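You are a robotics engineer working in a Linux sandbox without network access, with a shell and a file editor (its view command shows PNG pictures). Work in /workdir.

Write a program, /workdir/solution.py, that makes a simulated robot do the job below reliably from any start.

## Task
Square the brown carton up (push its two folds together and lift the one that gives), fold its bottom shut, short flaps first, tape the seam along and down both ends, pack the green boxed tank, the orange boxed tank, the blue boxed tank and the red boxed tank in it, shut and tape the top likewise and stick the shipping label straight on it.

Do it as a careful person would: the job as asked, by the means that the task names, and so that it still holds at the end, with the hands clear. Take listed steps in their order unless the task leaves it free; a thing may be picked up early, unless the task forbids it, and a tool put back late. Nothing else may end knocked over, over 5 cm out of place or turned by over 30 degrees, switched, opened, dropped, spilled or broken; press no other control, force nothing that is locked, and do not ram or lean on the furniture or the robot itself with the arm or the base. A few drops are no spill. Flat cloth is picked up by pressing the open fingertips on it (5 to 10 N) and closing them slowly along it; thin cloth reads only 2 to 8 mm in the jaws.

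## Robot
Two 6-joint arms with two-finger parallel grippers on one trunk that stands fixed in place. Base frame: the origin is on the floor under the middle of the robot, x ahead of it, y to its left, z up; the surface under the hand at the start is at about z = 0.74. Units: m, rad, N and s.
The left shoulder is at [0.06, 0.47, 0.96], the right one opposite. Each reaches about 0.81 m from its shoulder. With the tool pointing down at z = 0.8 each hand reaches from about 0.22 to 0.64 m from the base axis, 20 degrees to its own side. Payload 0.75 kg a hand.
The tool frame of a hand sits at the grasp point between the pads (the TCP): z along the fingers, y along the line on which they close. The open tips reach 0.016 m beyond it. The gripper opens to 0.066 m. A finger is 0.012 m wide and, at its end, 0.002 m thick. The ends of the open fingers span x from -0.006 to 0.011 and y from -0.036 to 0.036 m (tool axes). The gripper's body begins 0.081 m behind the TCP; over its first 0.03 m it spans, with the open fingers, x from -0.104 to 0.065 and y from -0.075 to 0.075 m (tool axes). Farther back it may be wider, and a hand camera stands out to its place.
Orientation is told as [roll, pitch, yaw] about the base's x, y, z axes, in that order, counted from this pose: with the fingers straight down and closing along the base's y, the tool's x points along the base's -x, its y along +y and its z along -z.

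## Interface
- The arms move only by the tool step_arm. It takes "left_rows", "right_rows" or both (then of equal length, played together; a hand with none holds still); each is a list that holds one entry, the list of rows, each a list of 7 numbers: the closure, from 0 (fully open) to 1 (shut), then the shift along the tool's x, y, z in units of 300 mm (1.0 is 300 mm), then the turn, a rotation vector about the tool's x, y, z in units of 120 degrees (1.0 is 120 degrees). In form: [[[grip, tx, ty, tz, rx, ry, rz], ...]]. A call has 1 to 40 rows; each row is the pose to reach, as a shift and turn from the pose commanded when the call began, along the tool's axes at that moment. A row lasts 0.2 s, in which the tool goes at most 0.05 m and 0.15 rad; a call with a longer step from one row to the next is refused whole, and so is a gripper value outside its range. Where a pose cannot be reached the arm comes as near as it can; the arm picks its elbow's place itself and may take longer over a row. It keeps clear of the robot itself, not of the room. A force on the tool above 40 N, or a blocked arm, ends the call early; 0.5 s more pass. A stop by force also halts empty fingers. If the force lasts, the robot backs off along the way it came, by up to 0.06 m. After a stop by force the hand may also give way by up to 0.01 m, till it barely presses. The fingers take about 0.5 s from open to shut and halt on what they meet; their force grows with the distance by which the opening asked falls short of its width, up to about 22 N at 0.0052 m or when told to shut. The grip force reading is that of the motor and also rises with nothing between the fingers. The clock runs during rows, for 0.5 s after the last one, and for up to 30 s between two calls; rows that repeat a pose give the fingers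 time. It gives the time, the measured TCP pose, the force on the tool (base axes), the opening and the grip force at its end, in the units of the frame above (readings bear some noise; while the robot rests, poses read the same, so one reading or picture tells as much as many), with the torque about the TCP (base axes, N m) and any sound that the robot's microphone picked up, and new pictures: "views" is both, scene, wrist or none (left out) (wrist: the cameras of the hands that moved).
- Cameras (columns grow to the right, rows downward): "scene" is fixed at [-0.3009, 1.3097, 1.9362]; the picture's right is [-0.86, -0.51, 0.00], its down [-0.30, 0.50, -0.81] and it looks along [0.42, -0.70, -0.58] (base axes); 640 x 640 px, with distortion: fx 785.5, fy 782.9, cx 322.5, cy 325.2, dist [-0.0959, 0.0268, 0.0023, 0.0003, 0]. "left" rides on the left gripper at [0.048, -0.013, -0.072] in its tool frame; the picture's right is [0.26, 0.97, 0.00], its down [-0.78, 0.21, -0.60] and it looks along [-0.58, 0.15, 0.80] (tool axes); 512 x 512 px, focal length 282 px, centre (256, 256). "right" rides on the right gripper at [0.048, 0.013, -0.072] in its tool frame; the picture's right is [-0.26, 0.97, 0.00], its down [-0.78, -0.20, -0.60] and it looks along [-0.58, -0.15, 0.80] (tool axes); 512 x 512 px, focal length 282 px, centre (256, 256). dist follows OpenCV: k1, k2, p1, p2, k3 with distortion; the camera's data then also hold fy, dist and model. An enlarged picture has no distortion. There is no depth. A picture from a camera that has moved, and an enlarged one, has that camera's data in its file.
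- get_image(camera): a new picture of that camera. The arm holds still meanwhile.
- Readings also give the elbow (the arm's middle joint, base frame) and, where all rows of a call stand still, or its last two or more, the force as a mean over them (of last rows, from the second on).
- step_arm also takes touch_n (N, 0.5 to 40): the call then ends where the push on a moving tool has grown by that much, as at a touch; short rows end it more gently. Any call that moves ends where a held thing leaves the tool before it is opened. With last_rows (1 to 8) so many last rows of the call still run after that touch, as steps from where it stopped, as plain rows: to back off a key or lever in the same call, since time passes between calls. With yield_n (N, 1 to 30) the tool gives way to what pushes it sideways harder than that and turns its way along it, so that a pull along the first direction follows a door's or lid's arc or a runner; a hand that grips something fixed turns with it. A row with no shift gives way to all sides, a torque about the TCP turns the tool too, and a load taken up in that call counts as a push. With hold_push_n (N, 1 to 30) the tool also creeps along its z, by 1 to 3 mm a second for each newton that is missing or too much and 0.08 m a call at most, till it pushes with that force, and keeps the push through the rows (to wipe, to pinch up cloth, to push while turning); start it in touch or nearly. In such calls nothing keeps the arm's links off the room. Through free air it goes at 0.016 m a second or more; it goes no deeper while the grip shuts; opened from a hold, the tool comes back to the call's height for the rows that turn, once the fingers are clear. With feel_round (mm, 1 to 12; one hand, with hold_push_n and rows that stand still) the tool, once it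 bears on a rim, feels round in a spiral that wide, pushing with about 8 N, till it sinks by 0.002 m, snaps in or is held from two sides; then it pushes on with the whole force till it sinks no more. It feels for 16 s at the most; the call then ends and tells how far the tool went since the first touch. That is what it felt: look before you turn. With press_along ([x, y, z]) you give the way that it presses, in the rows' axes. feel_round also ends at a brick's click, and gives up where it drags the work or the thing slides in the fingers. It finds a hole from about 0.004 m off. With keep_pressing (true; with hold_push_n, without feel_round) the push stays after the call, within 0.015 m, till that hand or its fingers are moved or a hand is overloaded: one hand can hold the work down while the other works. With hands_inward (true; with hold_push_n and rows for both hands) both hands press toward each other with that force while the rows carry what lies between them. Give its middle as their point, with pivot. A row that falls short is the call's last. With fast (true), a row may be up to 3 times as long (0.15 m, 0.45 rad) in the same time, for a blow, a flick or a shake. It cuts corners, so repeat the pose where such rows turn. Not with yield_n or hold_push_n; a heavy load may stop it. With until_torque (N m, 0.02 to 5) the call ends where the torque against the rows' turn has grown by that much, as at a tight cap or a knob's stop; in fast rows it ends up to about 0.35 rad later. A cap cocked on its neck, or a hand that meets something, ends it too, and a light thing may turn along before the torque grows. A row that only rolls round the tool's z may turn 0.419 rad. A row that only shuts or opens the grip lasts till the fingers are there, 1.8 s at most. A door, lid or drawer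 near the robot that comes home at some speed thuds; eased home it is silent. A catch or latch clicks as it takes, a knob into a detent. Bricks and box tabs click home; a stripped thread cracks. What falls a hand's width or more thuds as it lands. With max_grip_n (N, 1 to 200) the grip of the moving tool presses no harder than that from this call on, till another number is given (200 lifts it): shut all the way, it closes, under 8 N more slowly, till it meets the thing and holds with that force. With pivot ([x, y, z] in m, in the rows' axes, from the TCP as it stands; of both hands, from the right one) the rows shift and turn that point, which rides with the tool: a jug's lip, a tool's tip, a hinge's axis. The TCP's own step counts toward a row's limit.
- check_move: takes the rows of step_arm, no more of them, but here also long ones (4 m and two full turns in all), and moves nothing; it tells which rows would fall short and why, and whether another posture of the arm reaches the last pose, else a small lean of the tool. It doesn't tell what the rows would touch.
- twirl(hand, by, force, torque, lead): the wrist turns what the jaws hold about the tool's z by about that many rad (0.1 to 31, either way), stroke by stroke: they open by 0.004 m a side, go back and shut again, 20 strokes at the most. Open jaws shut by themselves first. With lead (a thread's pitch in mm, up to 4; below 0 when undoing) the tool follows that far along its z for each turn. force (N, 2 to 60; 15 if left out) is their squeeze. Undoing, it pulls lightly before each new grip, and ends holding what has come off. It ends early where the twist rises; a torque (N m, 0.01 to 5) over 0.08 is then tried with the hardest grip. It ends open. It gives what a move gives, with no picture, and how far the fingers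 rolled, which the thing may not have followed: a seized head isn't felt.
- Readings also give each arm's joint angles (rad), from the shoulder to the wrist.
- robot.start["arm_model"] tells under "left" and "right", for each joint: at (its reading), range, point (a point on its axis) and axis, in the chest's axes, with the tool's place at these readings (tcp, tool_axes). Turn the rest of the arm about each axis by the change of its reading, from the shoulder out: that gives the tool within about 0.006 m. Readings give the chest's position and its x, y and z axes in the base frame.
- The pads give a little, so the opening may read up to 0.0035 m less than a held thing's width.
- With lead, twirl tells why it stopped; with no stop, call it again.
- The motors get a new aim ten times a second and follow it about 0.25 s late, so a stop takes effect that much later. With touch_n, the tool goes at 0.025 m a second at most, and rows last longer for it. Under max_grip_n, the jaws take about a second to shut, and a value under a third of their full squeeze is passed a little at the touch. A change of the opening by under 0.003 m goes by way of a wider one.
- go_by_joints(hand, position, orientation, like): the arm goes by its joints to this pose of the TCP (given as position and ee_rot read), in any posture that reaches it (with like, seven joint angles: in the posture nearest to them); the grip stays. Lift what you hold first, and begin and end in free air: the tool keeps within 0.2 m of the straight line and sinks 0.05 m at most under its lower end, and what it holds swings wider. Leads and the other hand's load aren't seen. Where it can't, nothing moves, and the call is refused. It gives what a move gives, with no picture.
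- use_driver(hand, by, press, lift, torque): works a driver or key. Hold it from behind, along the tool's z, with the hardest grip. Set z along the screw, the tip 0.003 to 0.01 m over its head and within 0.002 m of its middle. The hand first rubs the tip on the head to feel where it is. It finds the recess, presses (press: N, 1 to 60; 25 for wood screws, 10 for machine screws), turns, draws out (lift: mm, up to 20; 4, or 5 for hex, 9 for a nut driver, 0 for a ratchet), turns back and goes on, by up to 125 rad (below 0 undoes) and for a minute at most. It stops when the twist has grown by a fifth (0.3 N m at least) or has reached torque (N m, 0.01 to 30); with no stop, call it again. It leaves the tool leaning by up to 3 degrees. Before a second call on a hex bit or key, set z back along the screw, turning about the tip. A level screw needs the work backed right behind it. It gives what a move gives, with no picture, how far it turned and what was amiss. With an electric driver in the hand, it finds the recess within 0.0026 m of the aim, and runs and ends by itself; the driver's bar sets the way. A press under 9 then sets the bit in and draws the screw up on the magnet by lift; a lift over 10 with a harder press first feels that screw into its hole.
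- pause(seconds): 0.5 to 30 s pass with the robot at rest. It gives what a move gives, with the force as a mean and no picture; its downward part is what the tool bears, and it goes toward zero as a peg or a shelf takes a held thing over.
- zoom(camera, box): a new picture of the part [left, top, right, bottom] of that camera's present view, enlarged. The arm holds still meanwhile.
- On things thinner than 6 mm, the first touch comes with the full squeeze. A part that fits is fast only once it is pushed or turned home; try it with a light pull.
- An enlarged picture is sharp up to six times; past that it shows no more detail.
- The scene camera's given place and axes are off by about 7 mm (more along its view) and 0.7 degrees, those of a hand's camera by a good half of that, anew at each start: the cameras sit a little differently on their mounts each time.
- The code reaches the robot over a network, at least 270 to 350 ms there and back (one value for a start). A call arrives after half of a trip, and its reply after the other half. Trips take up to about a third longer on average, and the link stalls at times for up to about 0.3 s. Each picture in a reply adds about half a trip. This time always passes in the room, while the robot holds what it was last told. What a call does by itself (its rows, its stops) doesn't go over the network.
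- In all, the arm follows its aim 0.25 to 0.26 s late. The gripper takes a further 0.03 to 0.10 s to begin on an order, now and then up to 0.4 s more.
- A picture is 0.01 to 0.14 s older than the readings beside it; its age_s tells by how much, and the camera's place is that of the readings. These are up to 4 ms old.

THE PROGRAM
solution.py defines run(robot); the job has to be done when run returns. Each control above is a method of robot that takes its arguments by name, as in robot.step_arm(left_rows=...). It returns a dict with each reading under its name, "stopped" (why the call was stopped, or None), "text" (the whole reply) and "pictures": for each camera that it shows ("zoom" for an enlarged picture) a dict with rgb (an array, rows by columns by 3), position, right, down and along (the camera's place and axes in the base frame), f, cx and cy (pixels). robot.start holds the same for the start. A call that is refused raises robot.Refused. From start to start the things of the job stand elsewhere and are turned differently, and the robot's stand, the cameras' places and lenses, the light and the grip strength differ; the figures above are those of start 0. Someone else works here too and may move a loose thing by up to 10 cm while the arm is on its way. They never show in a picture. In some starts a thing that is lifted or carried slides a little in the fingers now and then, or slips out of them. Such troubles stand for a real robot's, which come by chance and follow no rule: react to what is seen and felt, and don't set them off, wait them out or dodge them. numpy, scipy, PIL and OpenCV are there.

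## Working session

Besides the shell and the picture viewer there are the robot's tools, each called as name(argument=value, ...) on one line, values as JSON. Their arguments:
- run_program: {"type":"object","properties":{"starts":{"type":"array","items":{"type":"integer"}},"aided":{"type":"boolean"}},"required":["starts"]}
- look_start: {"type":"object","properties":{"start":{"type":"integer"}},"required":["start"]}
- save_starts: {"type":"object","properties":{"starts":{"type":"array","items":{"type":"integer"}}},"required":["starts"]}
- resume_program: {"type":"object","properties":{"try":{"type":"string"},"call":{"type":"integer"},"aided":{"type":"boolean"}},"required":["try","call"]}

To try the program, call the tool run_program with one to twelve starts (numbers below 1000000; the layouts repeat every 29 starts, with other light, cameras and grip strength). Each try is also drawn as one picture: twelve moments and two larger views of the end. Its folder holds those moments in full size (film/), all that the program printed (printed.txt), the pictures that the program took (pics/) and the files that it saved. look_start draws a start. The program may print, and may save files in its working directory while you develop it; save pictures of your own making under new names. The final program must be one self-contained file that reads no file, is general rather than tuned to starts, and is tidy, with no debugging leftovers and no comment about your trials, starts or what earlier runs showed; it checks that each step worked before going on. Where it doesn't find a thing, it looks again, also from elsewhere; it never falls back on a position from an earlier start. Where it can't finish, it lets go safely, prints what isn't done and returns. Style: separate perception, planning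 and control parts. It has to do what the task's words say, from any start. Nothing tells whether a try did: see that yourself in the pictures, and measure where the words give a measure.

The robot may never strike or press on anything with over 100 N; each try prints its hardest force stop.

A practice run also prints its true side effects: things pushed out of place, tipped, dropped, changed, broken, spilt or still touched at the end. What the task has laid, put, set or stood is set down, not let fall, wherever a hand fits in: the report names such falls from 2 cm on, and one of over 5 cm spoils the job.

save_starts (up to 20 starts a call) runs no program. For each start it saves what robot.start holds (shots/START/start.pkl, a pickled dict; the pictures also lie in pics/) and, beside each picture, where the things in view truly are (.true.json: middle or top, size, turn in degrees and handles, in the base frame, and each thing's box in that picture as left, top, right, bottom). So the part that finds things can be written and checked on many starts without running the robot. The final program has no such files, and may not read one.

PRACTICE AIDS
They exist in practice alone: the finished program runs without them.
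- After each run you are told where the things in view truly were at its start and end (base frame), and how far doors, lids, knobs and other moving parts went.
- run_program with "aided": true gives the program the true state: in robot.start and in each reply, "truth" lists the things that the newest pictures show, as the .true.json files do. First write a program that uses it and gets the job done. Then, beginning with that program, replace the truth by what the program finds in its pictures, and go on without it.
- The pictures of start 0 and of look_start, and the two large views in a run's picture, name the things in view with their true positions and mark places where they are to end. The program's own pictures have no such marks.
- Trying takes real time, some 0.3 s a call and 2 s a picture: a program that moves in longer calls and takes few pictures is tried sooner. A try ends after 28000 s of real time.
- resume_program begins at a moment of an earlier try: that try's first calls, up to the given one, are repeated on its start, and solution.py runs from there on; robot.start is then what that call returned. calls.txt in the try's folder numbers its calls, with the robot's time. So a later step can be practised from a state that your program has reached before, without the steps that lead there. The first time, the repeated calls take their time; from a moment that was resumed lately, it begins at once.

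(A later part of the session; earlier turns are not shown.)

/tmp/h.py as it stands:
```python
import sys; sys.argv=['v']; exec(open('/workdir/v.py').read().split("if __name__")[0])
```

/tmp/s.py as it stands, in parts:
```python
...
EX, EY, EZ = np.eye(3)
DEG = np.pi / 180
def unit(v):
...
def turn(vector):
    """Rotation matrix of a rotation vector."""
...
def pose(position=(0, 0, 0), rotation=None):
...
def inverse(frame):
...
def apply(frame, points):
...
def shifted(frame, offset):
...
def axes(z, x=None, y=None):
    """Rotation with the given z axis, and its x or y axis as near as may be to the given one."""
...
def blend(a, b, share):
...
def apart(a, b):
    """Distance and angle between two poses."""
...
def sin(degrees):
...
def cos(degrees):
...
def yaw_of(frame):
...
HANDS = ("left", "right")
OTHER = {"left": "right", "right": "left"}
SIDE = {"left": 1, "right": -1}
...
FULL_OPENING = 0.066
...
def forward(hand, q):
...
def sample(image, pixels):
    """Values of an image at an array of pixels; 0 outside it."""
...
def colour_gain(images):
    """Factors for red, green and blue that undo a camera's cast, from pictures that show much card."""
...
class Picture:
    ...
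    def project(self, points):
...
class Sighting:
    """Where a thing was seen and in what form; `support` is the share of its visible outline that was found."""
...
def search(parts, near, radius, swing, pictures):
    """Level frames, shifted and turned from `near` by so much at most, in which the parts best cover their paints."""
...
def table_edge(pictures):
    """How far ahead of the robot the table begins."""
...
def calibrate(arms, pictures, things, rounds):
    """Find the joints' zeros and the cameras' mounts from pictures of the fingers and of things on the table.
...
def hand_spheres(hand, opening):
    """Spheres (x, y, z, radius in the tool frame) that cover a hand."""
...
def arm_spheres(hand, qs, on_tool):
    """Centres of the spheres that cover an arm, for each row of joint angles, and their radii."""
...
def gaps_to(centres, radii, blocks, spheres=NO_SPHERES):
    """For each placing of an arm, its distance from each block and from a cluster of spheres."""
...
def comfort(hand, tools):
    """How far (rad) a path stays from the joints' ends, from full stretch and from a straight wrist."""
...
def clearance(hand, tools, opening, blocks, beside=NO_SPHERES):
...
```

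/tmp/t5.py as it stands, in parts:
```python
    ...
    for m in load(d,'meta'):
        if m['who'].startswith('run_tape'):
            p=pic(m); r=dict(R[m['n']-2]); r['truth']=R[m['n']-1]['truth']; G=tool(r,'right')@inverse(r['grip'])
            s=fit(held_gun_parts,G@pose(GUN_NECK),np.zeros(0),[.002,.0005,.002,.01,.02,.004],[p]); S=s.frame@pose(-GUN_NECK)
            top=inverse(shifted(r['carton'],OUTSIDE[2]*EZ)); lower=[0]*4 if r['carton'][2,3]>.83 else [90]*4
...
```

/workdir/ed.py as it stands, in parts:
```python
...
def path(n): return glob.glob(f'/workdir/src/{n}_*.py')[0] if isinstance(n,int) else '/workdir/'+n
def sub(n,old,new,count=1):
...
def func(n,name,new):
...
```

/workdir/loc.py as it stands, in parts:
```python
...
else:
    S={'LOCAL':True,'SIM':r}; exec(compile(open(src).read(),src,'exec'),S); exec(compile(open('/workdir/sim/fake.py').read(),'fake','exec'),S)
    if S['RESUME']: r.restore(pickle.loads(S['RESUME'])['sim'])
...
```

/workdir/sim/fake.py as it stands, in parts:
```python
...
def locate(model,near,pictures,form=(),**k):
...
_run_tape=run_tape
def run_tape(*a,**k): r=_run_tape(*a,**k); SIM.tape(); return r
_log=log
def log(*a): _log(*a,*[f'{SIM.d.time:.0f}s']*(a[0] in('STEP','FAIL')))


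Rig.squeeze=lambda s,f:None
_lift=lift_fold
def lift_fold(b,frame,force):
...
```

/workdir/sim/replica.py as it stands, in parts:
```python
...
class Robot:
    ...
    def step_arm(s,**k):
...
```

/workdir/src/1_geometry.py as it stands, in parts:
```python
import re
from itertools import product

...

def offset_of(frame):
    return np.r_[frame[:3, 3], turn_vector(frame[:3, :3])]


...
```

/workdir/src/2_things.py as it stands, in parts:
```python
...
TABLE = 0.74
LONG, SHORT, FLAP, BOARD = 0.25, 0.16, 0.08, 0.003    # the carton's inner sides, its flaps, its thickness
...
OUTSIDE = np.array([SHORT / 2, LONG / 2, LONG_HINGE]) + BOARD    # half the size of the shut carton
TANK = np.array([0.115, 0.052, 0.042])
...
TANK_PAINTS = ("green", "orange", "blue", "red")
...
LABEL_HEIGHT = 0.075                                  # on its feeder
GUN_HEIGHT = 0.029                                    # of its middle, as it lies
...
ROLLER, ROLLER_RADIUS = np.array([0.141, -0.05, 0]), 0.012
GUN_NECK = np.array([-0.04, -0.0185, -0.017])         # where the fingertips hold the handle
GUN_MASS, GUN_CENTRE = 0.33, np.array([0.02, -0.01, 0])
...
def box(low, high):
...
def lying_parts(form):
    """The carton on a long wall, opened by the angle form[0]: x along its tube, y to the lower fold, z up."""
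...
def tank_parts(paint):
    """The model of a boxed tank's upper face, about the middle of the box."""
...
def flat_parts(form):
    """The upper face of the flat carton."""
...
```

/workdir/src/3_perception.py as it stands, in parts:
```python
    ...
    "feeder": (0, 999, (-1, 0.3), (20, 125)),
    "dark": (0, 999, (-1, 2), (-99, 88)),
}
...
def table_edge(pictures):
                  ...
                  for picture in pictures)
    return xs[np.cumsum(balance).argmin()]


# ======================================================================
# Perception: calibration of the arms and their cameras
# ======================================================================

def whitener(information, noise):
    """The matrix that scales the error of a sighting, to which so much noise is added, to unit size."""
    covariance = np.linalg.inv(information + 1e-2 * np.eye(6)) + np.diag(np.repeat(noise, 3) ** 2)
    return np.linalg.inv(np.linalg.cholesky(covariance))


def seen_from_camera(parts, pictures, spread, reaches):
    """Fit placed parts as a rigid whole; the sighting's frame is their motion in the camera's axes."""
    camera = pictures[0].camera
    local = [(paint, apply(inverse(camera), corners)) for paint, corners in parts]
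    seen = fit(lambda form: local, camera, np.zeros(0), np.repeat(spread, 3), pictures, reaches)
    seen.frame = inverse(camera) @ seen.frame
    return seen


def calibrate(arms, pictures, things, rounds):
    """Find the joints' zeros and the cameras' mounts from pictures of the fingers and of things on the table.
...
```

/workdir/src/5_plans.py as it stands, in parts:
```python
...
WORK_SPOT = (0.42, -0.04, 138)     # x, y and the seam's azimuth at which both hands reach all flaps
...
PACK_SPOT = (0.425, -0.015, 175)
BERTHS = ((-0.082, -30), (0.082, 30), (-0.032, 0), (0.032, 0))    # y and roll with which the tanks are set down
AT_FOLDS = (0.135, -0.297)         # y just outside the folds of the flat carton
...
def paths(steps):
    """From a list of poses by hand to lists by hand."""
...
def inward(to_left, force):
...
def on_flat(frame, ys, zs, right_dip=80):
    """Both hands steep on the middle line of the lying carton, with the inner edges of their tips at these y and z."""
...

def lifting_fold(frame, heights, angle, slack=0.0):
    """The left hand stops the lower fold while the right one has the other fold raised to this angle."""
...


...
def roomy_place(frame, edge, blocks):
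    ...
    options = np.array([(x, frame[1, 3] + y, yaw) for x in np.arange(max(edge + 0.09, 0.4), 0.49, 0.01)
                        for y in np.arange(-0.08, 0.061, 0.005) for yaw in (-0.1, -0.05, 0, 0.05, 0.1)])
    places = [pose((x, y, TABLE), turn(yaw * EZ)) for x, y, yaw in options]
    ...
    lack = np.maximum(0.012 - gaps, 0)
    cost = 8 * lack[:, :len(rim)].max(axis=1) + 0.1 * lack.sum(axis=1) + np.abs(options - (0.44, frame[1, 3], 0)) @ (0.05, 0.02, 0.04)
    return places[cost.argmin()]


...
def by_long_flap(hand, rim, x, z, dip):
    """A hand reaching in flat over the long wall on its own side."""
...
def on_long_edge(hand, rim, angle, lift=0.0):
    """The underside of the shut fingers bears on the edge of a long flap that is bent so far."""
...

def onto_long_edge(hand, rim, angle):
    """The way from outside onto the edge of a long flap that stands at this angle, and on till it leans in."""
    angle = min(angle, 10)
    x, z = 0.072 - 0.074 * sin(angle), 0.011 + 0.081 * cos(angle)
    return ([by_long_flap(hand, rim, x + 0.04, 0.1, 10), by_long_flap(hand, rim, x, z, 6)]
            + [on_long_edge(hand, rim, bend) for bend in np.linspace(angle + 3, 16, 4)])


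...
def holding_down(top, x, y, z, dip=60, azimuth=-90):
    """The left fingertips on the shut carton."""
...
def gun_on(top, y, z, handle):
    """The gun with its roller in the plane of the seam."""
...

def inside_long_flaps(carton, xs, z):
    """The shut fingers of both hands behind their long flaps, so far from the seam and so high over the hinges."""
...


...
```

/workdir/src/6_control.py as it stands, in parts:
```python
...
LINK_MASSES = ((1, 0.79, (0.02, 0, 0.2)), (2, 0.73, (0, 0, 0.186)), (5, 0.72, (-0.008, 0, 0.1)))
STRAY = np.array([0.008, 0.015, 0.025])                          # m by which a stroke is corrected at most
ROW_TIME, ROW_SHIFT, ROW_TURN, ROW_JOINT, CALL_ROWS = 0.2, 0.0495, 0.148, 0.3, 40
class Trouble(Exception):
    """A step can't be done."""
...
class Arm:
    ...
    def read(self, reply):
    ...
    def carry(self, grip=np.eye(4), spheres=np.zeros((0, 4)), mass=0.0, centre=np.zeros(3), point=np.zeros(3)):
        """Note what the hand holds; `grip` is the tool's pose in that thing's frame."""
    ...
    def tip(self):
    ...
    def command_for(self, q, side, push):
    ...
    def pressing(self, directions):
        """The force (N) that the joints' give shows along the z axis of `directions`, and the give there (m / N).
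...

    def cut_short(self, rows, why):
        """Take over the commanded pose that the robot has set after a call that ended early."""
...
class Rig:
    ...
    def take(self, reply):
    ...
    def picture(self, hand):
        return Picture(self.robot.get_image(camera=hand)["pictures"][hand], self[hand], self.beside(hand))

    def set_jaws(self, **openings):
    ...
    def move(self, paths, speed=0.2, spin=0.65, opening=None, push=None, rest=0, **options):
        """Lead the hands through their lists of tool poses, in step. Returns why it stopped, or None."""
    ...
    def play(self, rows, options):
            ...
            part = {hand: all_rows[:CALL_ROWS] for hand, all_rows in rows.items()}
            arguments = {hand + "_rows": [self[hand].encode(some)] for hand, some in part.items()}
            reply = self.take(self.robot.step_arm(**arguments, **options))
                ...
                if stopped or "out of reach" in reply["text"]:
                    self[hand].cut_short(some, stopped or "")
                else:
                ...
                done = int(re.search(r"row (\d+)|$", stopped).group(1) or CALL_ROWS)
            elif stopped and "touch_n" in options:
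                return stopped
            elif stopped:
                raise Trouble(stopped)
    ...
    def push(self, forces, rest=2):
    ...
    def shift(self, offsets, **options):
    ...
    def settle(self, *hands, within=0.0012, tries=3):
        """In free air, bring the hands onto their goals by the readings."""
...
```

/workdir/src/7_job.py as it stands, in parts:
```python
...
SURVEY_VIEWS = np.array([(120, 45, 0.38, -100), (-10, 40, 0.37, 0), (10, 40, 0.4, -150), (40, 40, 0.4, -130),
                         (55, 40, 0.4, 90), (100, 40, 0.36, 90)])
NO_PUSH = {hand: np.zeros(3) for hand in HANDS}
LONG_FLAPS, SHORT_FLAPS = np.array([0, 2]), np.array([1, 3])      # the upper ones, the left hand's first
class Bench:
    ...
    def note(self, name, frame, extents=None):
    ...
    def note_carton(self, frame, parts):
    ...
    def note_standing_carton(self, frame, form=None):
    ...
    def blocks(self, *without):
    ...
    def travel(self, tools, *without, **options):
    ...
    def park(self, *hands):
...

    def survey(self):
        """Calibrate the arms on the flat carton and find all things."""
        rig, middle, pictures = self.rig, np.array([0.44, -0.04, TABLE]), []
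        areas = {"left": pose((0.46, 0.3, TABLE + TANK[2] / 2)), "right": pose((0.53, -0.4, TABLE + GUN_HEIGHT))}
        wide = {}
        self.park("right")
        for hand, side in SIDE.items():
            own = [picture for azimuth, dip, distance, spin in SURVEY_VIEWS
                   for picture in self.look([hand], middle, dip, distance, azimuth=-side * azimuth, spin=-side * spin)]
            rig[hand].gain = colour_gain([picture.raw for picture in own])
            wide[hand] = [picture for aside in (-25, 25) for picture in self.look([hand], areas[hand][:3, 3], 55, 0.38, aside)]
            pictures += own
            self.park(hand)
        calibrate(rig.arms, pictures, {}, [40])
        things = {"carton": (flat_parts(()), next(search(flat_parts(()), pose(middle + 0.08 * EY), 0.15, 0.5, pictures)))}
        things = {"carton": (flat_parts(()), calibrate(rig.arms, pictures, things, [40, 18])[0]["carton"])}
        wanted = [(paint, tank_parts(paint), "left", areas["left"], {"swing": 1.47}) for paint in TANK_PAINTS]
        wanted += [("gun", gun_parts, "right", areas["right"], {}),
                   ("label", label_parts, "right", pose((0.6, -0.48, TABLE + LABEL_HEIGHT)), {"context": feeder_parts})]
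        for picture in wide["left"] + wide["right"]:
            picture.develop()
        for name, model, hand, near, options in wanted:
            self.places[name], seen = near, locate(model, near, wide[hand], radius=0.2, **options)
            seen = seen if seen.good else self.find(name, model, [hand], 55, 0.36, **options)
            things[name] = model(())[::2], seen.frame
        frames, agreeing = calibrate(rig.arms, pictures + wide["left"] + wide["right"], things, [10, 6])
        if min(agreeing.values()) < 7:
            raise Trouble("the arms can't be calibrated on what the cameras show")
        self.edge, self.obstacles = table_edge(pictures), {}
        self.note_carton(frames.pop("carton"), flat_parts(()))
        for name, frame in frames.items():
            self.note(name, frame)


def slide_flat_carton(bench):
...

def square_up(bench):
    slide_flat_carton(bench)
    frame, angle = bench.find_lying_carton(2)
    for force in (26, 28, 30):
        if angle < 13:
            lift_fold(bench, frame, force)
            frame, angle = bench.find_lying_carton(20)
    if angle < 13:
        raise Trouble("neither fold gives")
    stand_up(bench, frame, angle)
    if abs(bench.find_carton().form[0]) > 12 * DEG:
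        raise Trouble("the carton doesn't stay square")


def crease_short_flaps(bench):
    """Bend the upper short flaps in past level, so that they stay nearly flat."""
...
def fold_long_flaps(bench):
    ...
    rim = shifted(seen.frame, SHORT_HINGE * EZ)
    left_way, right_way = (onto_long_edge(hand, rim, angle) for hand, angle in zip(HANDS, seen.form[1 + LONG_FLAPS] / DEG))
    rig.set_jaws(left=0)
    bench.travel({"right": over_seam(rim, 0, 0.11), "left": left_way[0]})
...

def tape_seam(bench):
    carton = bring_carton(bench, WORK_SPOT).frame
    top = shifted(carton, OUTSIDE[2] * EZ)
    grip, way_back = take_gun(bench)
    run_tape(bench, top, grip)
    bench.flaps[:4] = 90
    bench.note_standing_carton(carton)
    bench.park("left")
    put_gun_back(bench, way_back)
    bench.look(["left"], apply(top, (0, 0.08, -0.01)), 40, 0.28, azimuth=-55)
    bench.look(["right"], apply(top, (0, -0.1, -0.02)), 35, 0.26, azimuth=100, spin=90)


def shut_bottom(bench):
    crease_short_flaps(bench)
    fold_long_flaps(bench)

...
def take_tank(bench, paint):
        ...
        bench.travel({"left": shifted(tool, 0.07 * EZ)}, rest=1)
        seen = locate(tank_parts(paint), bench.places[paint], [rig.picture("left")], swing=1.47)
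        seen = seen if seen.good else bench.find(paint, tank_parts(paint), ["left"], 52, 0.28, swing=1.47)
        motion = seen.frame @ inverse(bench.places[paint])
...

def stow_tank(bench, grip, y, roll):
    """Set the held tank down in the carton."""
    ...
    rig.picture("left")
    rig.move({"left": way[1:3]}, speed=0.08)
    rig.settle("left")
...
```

```bash
cd /workdir && cat > /tmp/e3.py <<'EOF'
from ed import *
sub(2,"GUN_NECK = np.array([-0.04, -0.0185, -0.017])","GUN_NECK = np.array([-0.04, -0.0185, -0.013])")
# ---- perception
sub(3,'''    "dark": (0, 999''','''    "table": (0, 999, (-1, 0.27), (85, 999)),
    "dark": (0, 999''')
sub(3,'''    return xs[np.cumsum(balance).argmin()]
''','''    return xs[np.cumsum(balance).argmin()]


def bare_table(pictures, points):
    """Whether each of these points on the table is seen to be free in one of the pictures."""
    return np.max([sample(picture.paint("table"), picture.project(points)) * sample(picture.clear, picture.project(points))
                   for picture in pictures], axis=0, initial=0) > 0.5


def untaped_spots(top, pictures):
    """How many spots along the seam and down its ends look no more colourful than the card beside them."""
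    spots = [((0, y, 0), EZ) for y in np.linspace(-0.11, 0.11, 12)]
    spots += [((0, side * OUTSIDE[1], z), side * EY) for side in (-1, 1) for z in (-0.014, -0.026, -0.038)]
    count = 0
    for place, normal in spots:
        points, contrasts = apply(top, place + np.outer([-0.011, 0.011, -0.05, 0.05], EX)), []
        for picture in pictures:
            pixels = picture.project(points)
            if unit(picture.camera[:3, 3] - points[0]) @ top[:3, :3] @ normal > 0.3 and sample(picture.clear, pixels).min() > 0.9:
                contrasts.append(sample(picture.hsv[1], pixels) @ (0.5, 0.5, -0.5, -0.5))
        count += max(contrasts, default=1) < 0.08
    return count
''')
# ---- plans
sub(5,"for y in np.arange(-0.08, 0.061, 0.005)","for y in np.arange(-0.08, 0.121, 0.005)")
sub(5,"""    cost = 8 * lack[:, :len(rim)].max(axis=1) + 0.1 * lack.sum(axis=1) + np.abs(options - (0.44, frame[1, 3], 0)) @ (0.05, 0.02, 0.04)
""","""    off_middle = np.abs(options - (0.44, np.clip(frame[1, 3], 0.02, 0.08), 0))
    cost = 8 * lack[:, :len(rim)].max(axis=1) + 0.1 * lack.sum(axis=1) + off_middle @ (0.05, 0.03, 0.04)
""")
func(5,"onto_long_edge",'''
def onto_long_edge(hand, rim, angle):
    """The way from outside onto the edge of a long flap that stands at this angle, and on till it leans in."""
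    x, z = 0.061 - 0.074 * sin(angle), 0.013 + 0.081 * cos(angle)
    return ([by_long_flap(hand, rim, x + 0.05, 0.1, 10), by_long_flap(hand, rim, x, z, 6)]
            + [on_long_edge(hand, rim, bend) for bend in np.linspace(angle + 7, max(angle + 7, 16), 4)])
''')
sub(5,'''def inside_long_flaps(''','''def plan_set_down(grip, near, bare, blocks):
    """The nearest place left of the work area where the held tank has bare table and the hand has room; else `near`."""
    places = [pose((x, y, near[2, 3]), turn(yaw * DEG * EZ))
              for x in np.arange(0.3, 0.62, 0.02) for y in np.arange(WORK_AREA_END + 0.08, 0.48, 0.02) for yaw in range(0, 360, 30)]
    footprint = np.array([(x, y, -TANK[2] / 2) for x in np.linspace(-0.065, 0.065, 9) for y in np.linspace(-0.045, 0.045, 7)])
    for place in sorted(places, key=lambda place: np.dot(apart(place, near), (1, 0.04))):
        tools = [shifted(place @ grip, z * EZ) for z in (0.07, 0)]
        if (bare(apply(place, footprint)).all() and gaps_to(apply(place, footprint)[None], 0, blocks).min() > 0
                and comfort("left", tools) > 0.2 and clearance("left", tools, FULL_OPENING, blocks) > 0.004):
            return place
    return near


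def inside_long_flaps(''')
sub(5,"BERTHS = (","WORK_AREA_END = 0.14               # y up to which the carton needs the table\nBERTHS = (")
# ---- control
func(6,"feel","")
func(6,"squeeze",'''
    def squeeze(self, force, rows, rise=0.0):
        """Let the robot itself press both hands toward each other, while the left one's aim rises. True if it was overloaded."""
        arguments = {}
        for hand, arm in self.arms.items():
            commands = [shifted(arm.command, (hand == "left") * share * rise * EZ) for share in np.linspace(0, 1, rows)]
            arguments[hand + "_rows"] = [arm.encode(commands)]
            arm.command, arm.unsure = commands[-1], True
        stopped = self.take(self.robot.step_arm(**arguments, hold_push_n=force, hands_inward=True))["stopped"]
        if stopped:
            for arm in self.arms.values():
                arm.cut_short(stopped)
        return bool(stopped)
''')
func(6,"encode",'''
    def encode(self, commands):
        """The robot's rows for a list of commanded poses."""
        closure = float(1 - self.opening / FULL_OPENING)
        return [[closure, *(offset_of(inverse(self.command) @ command) / np.repeat([0.3, 120 * DEG], 3)).tolist()] for command in commands]
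''')
func(6,"cut_short",'''
    def cut_short(self, why):
        """Take over the commanded pose that the robot has set after a call that ended early."""
        self.command = self.command_for(self.q, np.zeros(6), self.push / 2) if "left the tool" in why else forward(self.hand, self.reading)
        self.aim, self.unsure = self.q, True
''')
sub(6,"[self[hand].encode(some)]","[self[hand].encode([row[2] for row in some])]")
sub(6,'cut_short(some, stopped or "")','cut_short(stopped or "")')
sub(6,'''            elif stopped and "touch_n" in options:
                return stopped
''','')
func(6,"beside",'''
    def beside(self, hand, laden=True):
        """The spheres that cover the other arm."""
        other = self[OTHER[hand]]
        centres, radii = other.spheres([other.q], laden)
        return centres[0], radii
''')
func(6,"spheres",'''
    def spheres(self, qs, laden=True):
        return arm_spheres(self.hand, qs, np.vstack([hand_spheres(self.hand, self.width), *[self.cargo] * laden]))
''')
sub(6,"self[hand], self.beside(hand))","self[hand], self.beside(hand, laden=False))")
func(6,"stroke",'''
    def stroke(self, hand, tools, directions, force, run_out=()):
        """Lead the working point over a surface, pressing along the z axis of `directions`, and on over its edge.

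        A stretch at whose end it pressed too little or had strayed is gone over again.
        """
        arm, offset = self[hand], np.zeros(3)

        def go(path):
            self.move({hand: [shifted(tool, directions @ offset) for tool in path]}, speed=0.04, push={hand: force * directions[:, 2]})

        for stretch in zip(tools[:1] + tools, tools):
            for attempt in range(7):
                go(stretch if attempt else stretch[1:])
                felt, give = arm.pressing(directions)
                miss = (apply(stretch[1], arm.point) - apply(arm.tool, arm.point)) @ directions
                offset = np.clip(offset + 0.6 * np.r_[miss[:2], (force - felt) * (give + PAD_GIVE)], -STRAY, STRAY)
                if felt > 0.4 * force + 1.6 and (attempt > 1 or np.abs(miss[:2]).max() < 0.008):
                    break
            else:
                raise Trouble("the roller doesn't bear on the carton")
        if run_out:
            go(run_out)
''')
sub(6,"STRAY = np.array([0.008, 0.015, 0.025])  ","PAD_GIVE = 0.0005                                                # m / N by which a held tool gives in the jaws\nSTRAY = np.array([0.008, 0.012, 0.025])  ")
sub('sim/fake.py',"Rig.squeeze=lambda s,f:None","Rig.squeeze=lambda s,*a:False")
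sub('sim/fake.py',"_log=log\n","""untaped_spots=lambda *a:0
bare_table=lambda pictures,P:(P[:,1]<.52+SIM.L['room'][1])&(P[:,0]>.245+SIM.L['room'][0])
def fit(model,frame,*a,**k): return Sighting(frame,(),1,100,None)
folds_held=lambda *a:True
_log=log
""")
# ---- job
func(7,"survey",'''
    def survey(self):
        """Calibrate the arms on the flat carton and find all things."""
        rig, middle, pictures = self.rig, np.array([0.44, -0.06, TABLE]), []
        self.park("right")
        for hand, side in SIDE.items():
            own = [picture for azimuth, dip, distance, spin in SURVEY_VIEWS
                   for picture in self.look([hand], middle, dip, distance, azimuth=-side * azimuth, spin=-side * spin)]
            rig[hand].gain = colour_gain([picture.raw for picture in own])
            pictures += own
            self.park(hand)
        calibrate(rig.arms, pictures, {}, [40])
        flat = next(search(flat_parts(()), pose(middle + 0.06 * EY), 0.18, 0.5, pictures))
        flat = calibrate(rig.arms, pictures, {"carton": (flat_parts(()), flat)}, [40, 18])[0]["carton"]
        things = {"carton": (flat_parts(()), flat)}
        areas = {"left": pose((0.46, flat[1, 3] + 0.29, TABLE + TANK[2] / 2)), "right": pose((0.53, flat[1, 3] - 0.4, TABLE + GUN_HEIGHT))}
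        wide = {hand: [picture for aside in (-25, 25) for picture in self.look([hand], area[:3, 3], 55, 0.38, aside)]
                for hand, area in areas.items()}
        wanted = [(paint, tank_parts(paint), "left", areas["left"], {"swing": 1.47}) for paint in TANK_PAINTS]
        wanted += [("gun", gun_parts, "right", areas["right"], {}),
                   ("label", label_parts, "right", pose((0.6, -0.48, TABLE + LABEL_HEIGHT)), {"context": feeder_parts})]
        for name, model, hand, near, options in wanted:
            self.places[name], seen = near, locate(model, near, wide[hand], radius=0.2, **options)
            seen = seen if seen.good else self.find(name, model, [hand], 55, 0.36, **options)
            things[name] = model(())[::2], seen.frame
        frames, agreeing = calibrate(rig.arms, pictures + wide["left"] + wide["right"], things, [10, 6])
        if min(agreeing.values()) < 7:
            raise Trouble("the arms can't be calibrated on what the cameras show")
        self.edge, self.obstacles = table_edge(pictures), {}
        self.note_carton(frames.pop("carton"), flat_parts(()))
        for name, frame in frames.items():
            self.note(name, frame)
''')
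func(7,"lift_fold",'''
def folds_held(rig, frame):
    """Whether the flat carton is still between the fingertips."""
    return (rig["left"].tip - rig["right"].tip) @ frame[:3, 1] > LONG + SHORT - 0.004


def push_folds(bench, frame, force):
    """Push the two folds together till the right one gives. Returns the tips' heights on the table, or None if one slid off."""
    rig, ys, closed = bench.rig, AT_FOLDS, (0.135, -0.276)
    bench.travel(on_flat(frame, (0.1, -0.27), (0.05, 0.05)))
    rig.move(paths([on_flat(frame, y, (z, z)) for y, z in (((0.1, -0.27), 0.016), (ys, 0.014), (ys, 0.006))]), speed=0.05)
    rig.settle(*HANDS)
    rig.move(on_flat(frame, ys, (0, 0)), speed=0.01, push={hand: -5 * EZ for hand in HANDS})
    heights = np.clip([rig[hand].tip[2] - TABLE for hand in HANDS], -0.004, 0.003)
    rig.move(on_flat(frame, ys, heights + (0.0005, 0.0015)), push=NO_PUSH)
    rig.move(on_flat(frame, closed, heights + (0.0005, 0.0015)), speed=0.03)
    rig.push(inward(frame[:3, 1], 8), rest=0)
    rig.move(on_flat(frame, closed, heights + (0.0005, 0.019)), speed=0.03)
    for stage in ((16, 5, 0.002), (22, 5, 0.002), (force, 12, 0), (7, 14, -0.004)):
        if folds_held(rig, frame) and rig.squeeze(*stage):
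            frame = between_tips(frame, rig["left"].tip, rig["right"].tip)
            rig.move(paths([on_flat(frame, (0.135, y), heights + (0.0005, z))
                            for y, z in ((-0.303, 0.019), (-0.303, 0.008), (-0.28, 0.008))]), speed=0.03, push=NO_PUSH)
            rig.push(inward(frame[:3, 1], 8))
            break
    return heights if folds_held(rig, frame) else None


def lift_fold(bench, frame, force):
    """Make a fold give, raise it and let it sink to where it stays."""
    rig, along, heights = bench.rig, frame[:3, 1], push_folds(bench, frame, force)
    frame = between_tips(frame, rig["left"].tip, rig["right"].tip)
    if heights is not None:
        rig.move(paths([lifting_fold(frame, heights, angle) for angle in (11, 15, 20, 25)]), speed=0.06, push=inward(along, 9))
        frames = [shifted(frame, -0.004 * k * along) for k in range(1, 6)]
        rig.move(paths([lifting_fold(frame, heights, angle) for frame, angle in zip(frames, range(35, 76, 10))]),
                 speed=0.06, push=inward(along, 2))
        frame = frames[-1]
        rig.move(paths([lifting_fold(frame, heights, angle, 0.004) for angle in range(67, 26, -10)]
                       + [lifting_fold(frame, heights, 27, 0.025)]), speed=0.08, push=NO_PUSH)
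    rig.shift({"left": 0.06 * EZ + 0.005 * along, "right": 0.04 * EZ}, push=NO_PUSH)
    bench.note_carton(frame, lying_parts([22 * DEG]))
''')
sub(5,'''def lifting_fold(''','''def between_tips(frame, left, right):
    """The lying carton's frame once it has slid along with the fingertips at its folds."""
    left, right = apply(inverse(frame), [left, right])
    return frame @ pose(((left[0] + right[0]) / 2, left[1] - 0.137, 0))


def lifting_fold(''')
func(7,"square_up",'''
def square_up(bench):
    clear_work_area(bench)
    for force in (26, 26, 28, 30, 30):
        slide_flat_carton(bench)
        lift_fold(bench, bench.find_lying_carton(2)[0], force)
        frame, angle = bench.find_lying_carton(20)
        if angle > 13:
            break
    else:
        raise Trouble("neither fold gives")
    stand_up(bench, frame, angle)
    if abs(bench.find_carton().form[0]) > 12 * DEG:
        raise Trouble("the carton doesn't stay square")
''')
sub(7,"""    left_way, right_way = (onto_long_edge(hand, rim, angle) for hand, angle in zip(HANDS, seen.form[1 + LONG_FLAPS] / DEG))
""","""    angles = np.clip(seen.form[1 + LONG_FLAPS] / DEG - 2, bench.flaps[LONG_FLAPS], 20)
    left_way, right_way = (onto_long_edge(hand, rim, angle) for hand, angle in zip(HANDS, angles))
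""")
func(7,"run_tape",'''
def seen_grip(bench, top, grip):
    """The gun sags in the jaws as it is raised: show it to the left camera, and return the grip as it is."""
    rig = bench.rig
    bench.travel({"right": gun_on(top, -0.17, 0.07, 110) @ grip})
    neck = rig["right"].tool @ inverse(grip) @ pose(GUN_NECK)
    for aside in (0, 15, -15):
        pictures = bench.look(["left"], apply(top, (0, -0.17, 0.08)), 25, 0.26, azimuth=yaw_of(top) / DEG - 90 + aside)
        seen = fit(held_gun_parts, neck, np.zeros(0), [0.006, 0.0005, 0.002, 0.01, 0.03, 0.004], pictures, (20, 14, 9, 5, 3, 2))
        if seen.good:
            return pose(GUN_NECK) @ inverse(seen.frame) @ rig["right"].tool
    raise Trouble("the tape gun isn't to be seen in the hand")


def run_tape(bench, top, planned):
    """Roll tape up the far end, along the seam and down the near end, and cut it."""
    rig, grip, (across, ahead, _) = bench.rig, seen_grip(bench, top, planned), top[:3, :3].T
    end, level = OUTSIDE[1] + ROLLER_RADIUS - 0.004, ROLLER_RADIUS - 0.002

    def tools(steps):
        return [gun_on(top, *step) @ grip for step in steps]

    def lead(*steps):
        rig.move({"right": tools(steps)}, speed=0.05, push=NO_PUSH)

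    def roll(way, force, steps, run_out=()):
        rig.stroke("right", tools(steps), axes(way, x=across), force, tools(run_out))

    bench.travel({"left": holding_down(top, -0.003, 0.075, 0.07)})
    lead((-0.185, 0.02, 130), (-0.17, -0.055, 143))
    rig.move({"left": holding_down(top, -0.003, 0.075, 0.025)}, speed=0.05)
    rig.move({"left": holding_down(top, -0.002, 0.075, 0)}, speed=0.03, opening={"left": 0.04}, push={"left": -14 * EZ})
    roll(ahead, 4.3, [(-end, z, 143) for z in (-0.055, -0.04, -0.023, -0.006)], [(-end, 0.002, 143)])
    lead((-end - 0.004, 0.015, 135), (-0.128, 0.022, 115), (-0.11, 0.018, 85))
    roll(-EZ, 6, [(y, level, 79) for y in (-0.109, -0.085, -0.055, -0.025)])
    rig.move({"left": holding_down(top, 0, 0.075, 0.04)}, speed=0.05, push=NO_PUSH, opening={"left": FULL_OPENING})
    bench.travel({"left": holding_down(top, 0.062, 0.025, 0.025, 50, -160)}, "carton")
    rig.move({"left": holding_down(top, 0.062, 0.025, 0, 50, -160)}, speed=0.03, push={"left": -12 * EZ})
    grip = blend(grip, planned, 0.3)
    roll(-EZ, 6, [(y, level, handle) for y, handle in ((-0.02, 79), (0.01, 78), (0.04, 77), (0.068, 73), (0.092, 66))],
         [(0.108, level, 58), (0.118, level, 50)])
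    lead((0.132, 0.016, 40), (end + 0.009, 0.01, 28), (end + 0.01, -0.012, 20))
    roll(-ahead, 4.3, [(end, z, np.interp(top[2, 3] + z, (0.79, 0.83), (27, 20))) for z in (-0.012, -0.025, -0.04, -0.053)])
    lead((end + 0.004, -0.055, 45), (end + 0.006, -0.055, 60), (end + 0.014, -0.055, 80))
    lead((0.2, -0.055, 60), (0.24, -0.055, 60))
    rig.shift({"left": 0.05 * EZ}, push=NO_PUSH)
''')
func(7,"tape_seam",'''
def tape_seam(bench):
    """Tape the upper seam, and once more if the tape shows a gap."""
    for _ in range(3):
        carton = bring_carton(bench, WORK_SPOT).frame
        top = shifted(carton, OUTSIDE[2] * EZ)
        grip, way_back = take_gun(bench)
        run_tape(bench, top, grip)
        bench.flaps[:4] = 90
        bench.note_standing_carton(carton)
        bench.park("left")
        put_gun_back(bench, way_back)
        if bench.seam_is_taped():
            return
    raise Trouble("the tape doesn't cover the seam")
''')
sub(7,"    def survey(self):",'''    def seam_is_taped(self):
        carton = self.places["carton"]
        pictures = (self.look(["left"], apply(carton, (0, 0.08, 0.04)), 40, 0.28, azimuth=-55)
                    + self.look(["right"], apply(carton, (0, -0.1, 0.03)), 35, 0.26, azimuth=100, spin=90))
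        carton = locate(carton_parts, carton, pictures, form=np.r_[0, self.flaps * DEG], unsure=np.r_[0.1, np.zeros(8)], radius=0.03).frame
        return untaped_spots(shifted(carton, OUTSIDE[2] * EZ), pictures) == 0

    def survey(self):''')
sub(7,'''def stow_tank(''','''def set_tank_down(bench, paint, grip, place):
    rig, tool = bench.rig, place @ grip
    bench.travel({"left": shifted(tool, 0.06 * EZ)})
    rig.move({"left": tool}, speed=0.05)
    rig["left"].carry()
    rig.set_jaws(left=FULL_OPENING)
    rig.shift({"left": 0.06 * EZ}, speed=0.1)
    bench.note(paint, place)


def clear_work_area(bench):
    """Set tanks that lie where the carton will be worked on further to the left."""
    for paint in TANK_PAINTS:
        if apply(bench.places[paint], box(-TANK / 2, TANK / 2))[:, 1].min() < WORK_AREA_END:
            pictures = [picture for aside in (-25, 25) for picture in bench.look(["left"], (0.44, 0.33, TABLE), 60, 0.38, aside)]
            grip = take_tank(bench, paint)
            near = level(bench.rig["left"].tool @ inverse(grip), TABLE + TANK[2] / 2)
            set_tank_down(bench, paint, grip, plan_set_down(grip, near, partial(bare_table, pictures), bench.blocks()[1:]))


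def stow_tank(''')
sub(1,"from itertools import product","from functools import partial\nfrom itertools import product")
sub(1,'''def offset_of(''','''def level(frame, height):
    """A frame laid flat at a height."""
    return pose((*frame[:2, 3], height), turn(yaw_of(frame) * EZ))


def offset_of(''')
s=open(path(7)).read(); a=s.index('def run_tape'); b=s.index('def tape_seam'); open(path(7),'w').write(s[:a]+re.sub(r'\blevel\b','height',s[a:b])+s[b:])
sub(7,'''    rig.picture("left")
    rig.move({"left": way[1:3]}''','''    rig.move({"left": way[1:3]}''')
EOF
PYTHONPATH=. python3 /tmp/e3.py && sed -i 's/p=pic(m); r=dict/m["beside"]=(m["beside"][0][:-5],m["beside"][1][:-5]); p=pic(m); r=dict/; s/\[.002,.0005,.002,.01,.02,.004\],\[p\]/[.006,.0005,.002,.01,.03,.004],[p],(20,14,9,5,3,2)/' /tmp/t5.py && python3 /tmp/t5.py | cut -c1-100; cat sim/mklayouts.py | head -30; python3 - <<'EOF'
exec(open('/tmp/h.py').read())
M={m['n']:m for m in load('runs/056_start1','meta')}; R={r['n']:r for r in load('runs/056_start1','rec')}
P=[pic(M[246]),pic(M[248])]; s=locate(carton_parts,R[245]['carton'],P,form=np.r_[0,[90]*4,[0]*4]*DEG,unsure=np.r_[.1,np.zeros(8)],radius=.03)
top=shifted(s.frame,OUTSIDE[2]*EZ); print(s.support,untaped_spots(top,P))
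for p,sd in zip(P,(1,-1)): print([round(float(sample(p.hsv[1],p.project(apply(top,pl+np.outer([-.011,.011,-.05,.05],EX))))@(.5,.5,-.5,-.5)),2) for pl in [(0,y,0) for y in(-.11,0,.11)]+[(0,sd*.128,-z) for z in(.008,.014,.026,.038,.044,.05,.056,.062)]])
EOF
```

```text
_start1 0.68/82 G 0,-166,65 seen 19,-166,66 T 21,-166,73 d -2,0,-2 0,5,0 carton far end 2,-127 0.89
_start1 0.70/78 G 2,-170,67 seen 14,-172,73 T 17,-170,76 d -7,0,-1 0,4,0 carton far end -3,-126 0.94
start11 0.69/65 G 1,-170,70 seen 20,-172,74 T 21,-172,76 d -5,0,4 0,7,0 carton far end 3,-125 0.84
_start4 0.63/67 G 3,-169,72 seen 11,-170,75 T 12,-170,77 d -4,0,-1 0,2,0 carton far end 0,-124 0.94
_start5 0.72/76 G 1,-170,70 seen 13,-172,76 T 4,-171,78 d -6,0,-4 0,3,0 carton far end 6,-124 0.88
_start7 0.66/63 G 0,-171,71 seen 10,-172,76 T 9,-171,77 d -5,0,0 0,3,0 carton far end 0,-127 0.85
import json,pickle,glob,numpy as np,sys
sys.path.insert(0,'/workdir/exp'); from recs import recs
out={}
for d in sorted(glob.glob('/workdir/shots/*'),key=lambda p:int(p.split('/')[-1])):
    n=int(d.split('/')[-1]); T=[]
    for f in glob.glob(d+'/pics/*.true.json'): T+=json.load(open(f))['things']
    for r in sorted(glob.glob(f'/workdir/runs/*_start{n}/rec.pkl')):
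        try:
            for x in recs(r.split('/')[-2])[:25]: T+=[t for t in x.get('truth') or [] if t['name'] in('red tape gun','leaflet','shipping label')]
        except Exception as e: pass
    get=lambda name:next((t for t in T if t['name']==name),None); pr=lambda t:t and [t['centre'],t['yaw']]
    tanks={tuple(t['centre']):t for t in T if t['name']=='boxed tank'}; ts=sorted(tanks.values(),key=lambda t:t['centre'][0]); ts=sorted(ts[:2],key=lambda t:t['centre'][1])+sorted(ts[2:],key=lambda t:t['centre'][1])
    st=pickle.load(open(d+'/start.pkl','rb')); lf=get('leaflet')
    room=[round(lf['centre'][0]-.684,3),round(lf['centre'][1]-.26,3)] if lf else {0:[0,0],2:[0,-.05],3:[.05,0],4:[.05,-.1],6:[.05,0]}.get(n)
    out[n]=dict(room=room or [0,0],carton=pr(get('brown carton')),label=pr(get('shipping label')),gun=pr(get('red tape gun')),tanks=dict(zip(('green','orange','blue','red'),map(pr,ts))),q={h:st[h+'_joint angles'] for h in('left','right')})
    print(n,room,out[n]['carton'],out[n]['gun'],out[n]['label'],len(ts))
    r=out[n]['room']; out[n]['gun']=out[n]['gun'] or [[.459+r[0],-.316+r[1],.769],2]; out[n]['label']=out[n]['label'] or [[.555+r[0],-.45+r[1],.815],-90]
json.dump(out,open('/workdir/sim/layouts.json','w'))
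0.9442231075697212 0
[0.27, 0.29, 0.31, 0.4, 0.39, 0.37, 0.37, 0.38, 0.37, 0.37, 0.04]
[0.33, 0.31, 0.16, 0.24, 0.21, 0.18, 0.18, 0.18, 0.19, 0.18, 0.09]
```

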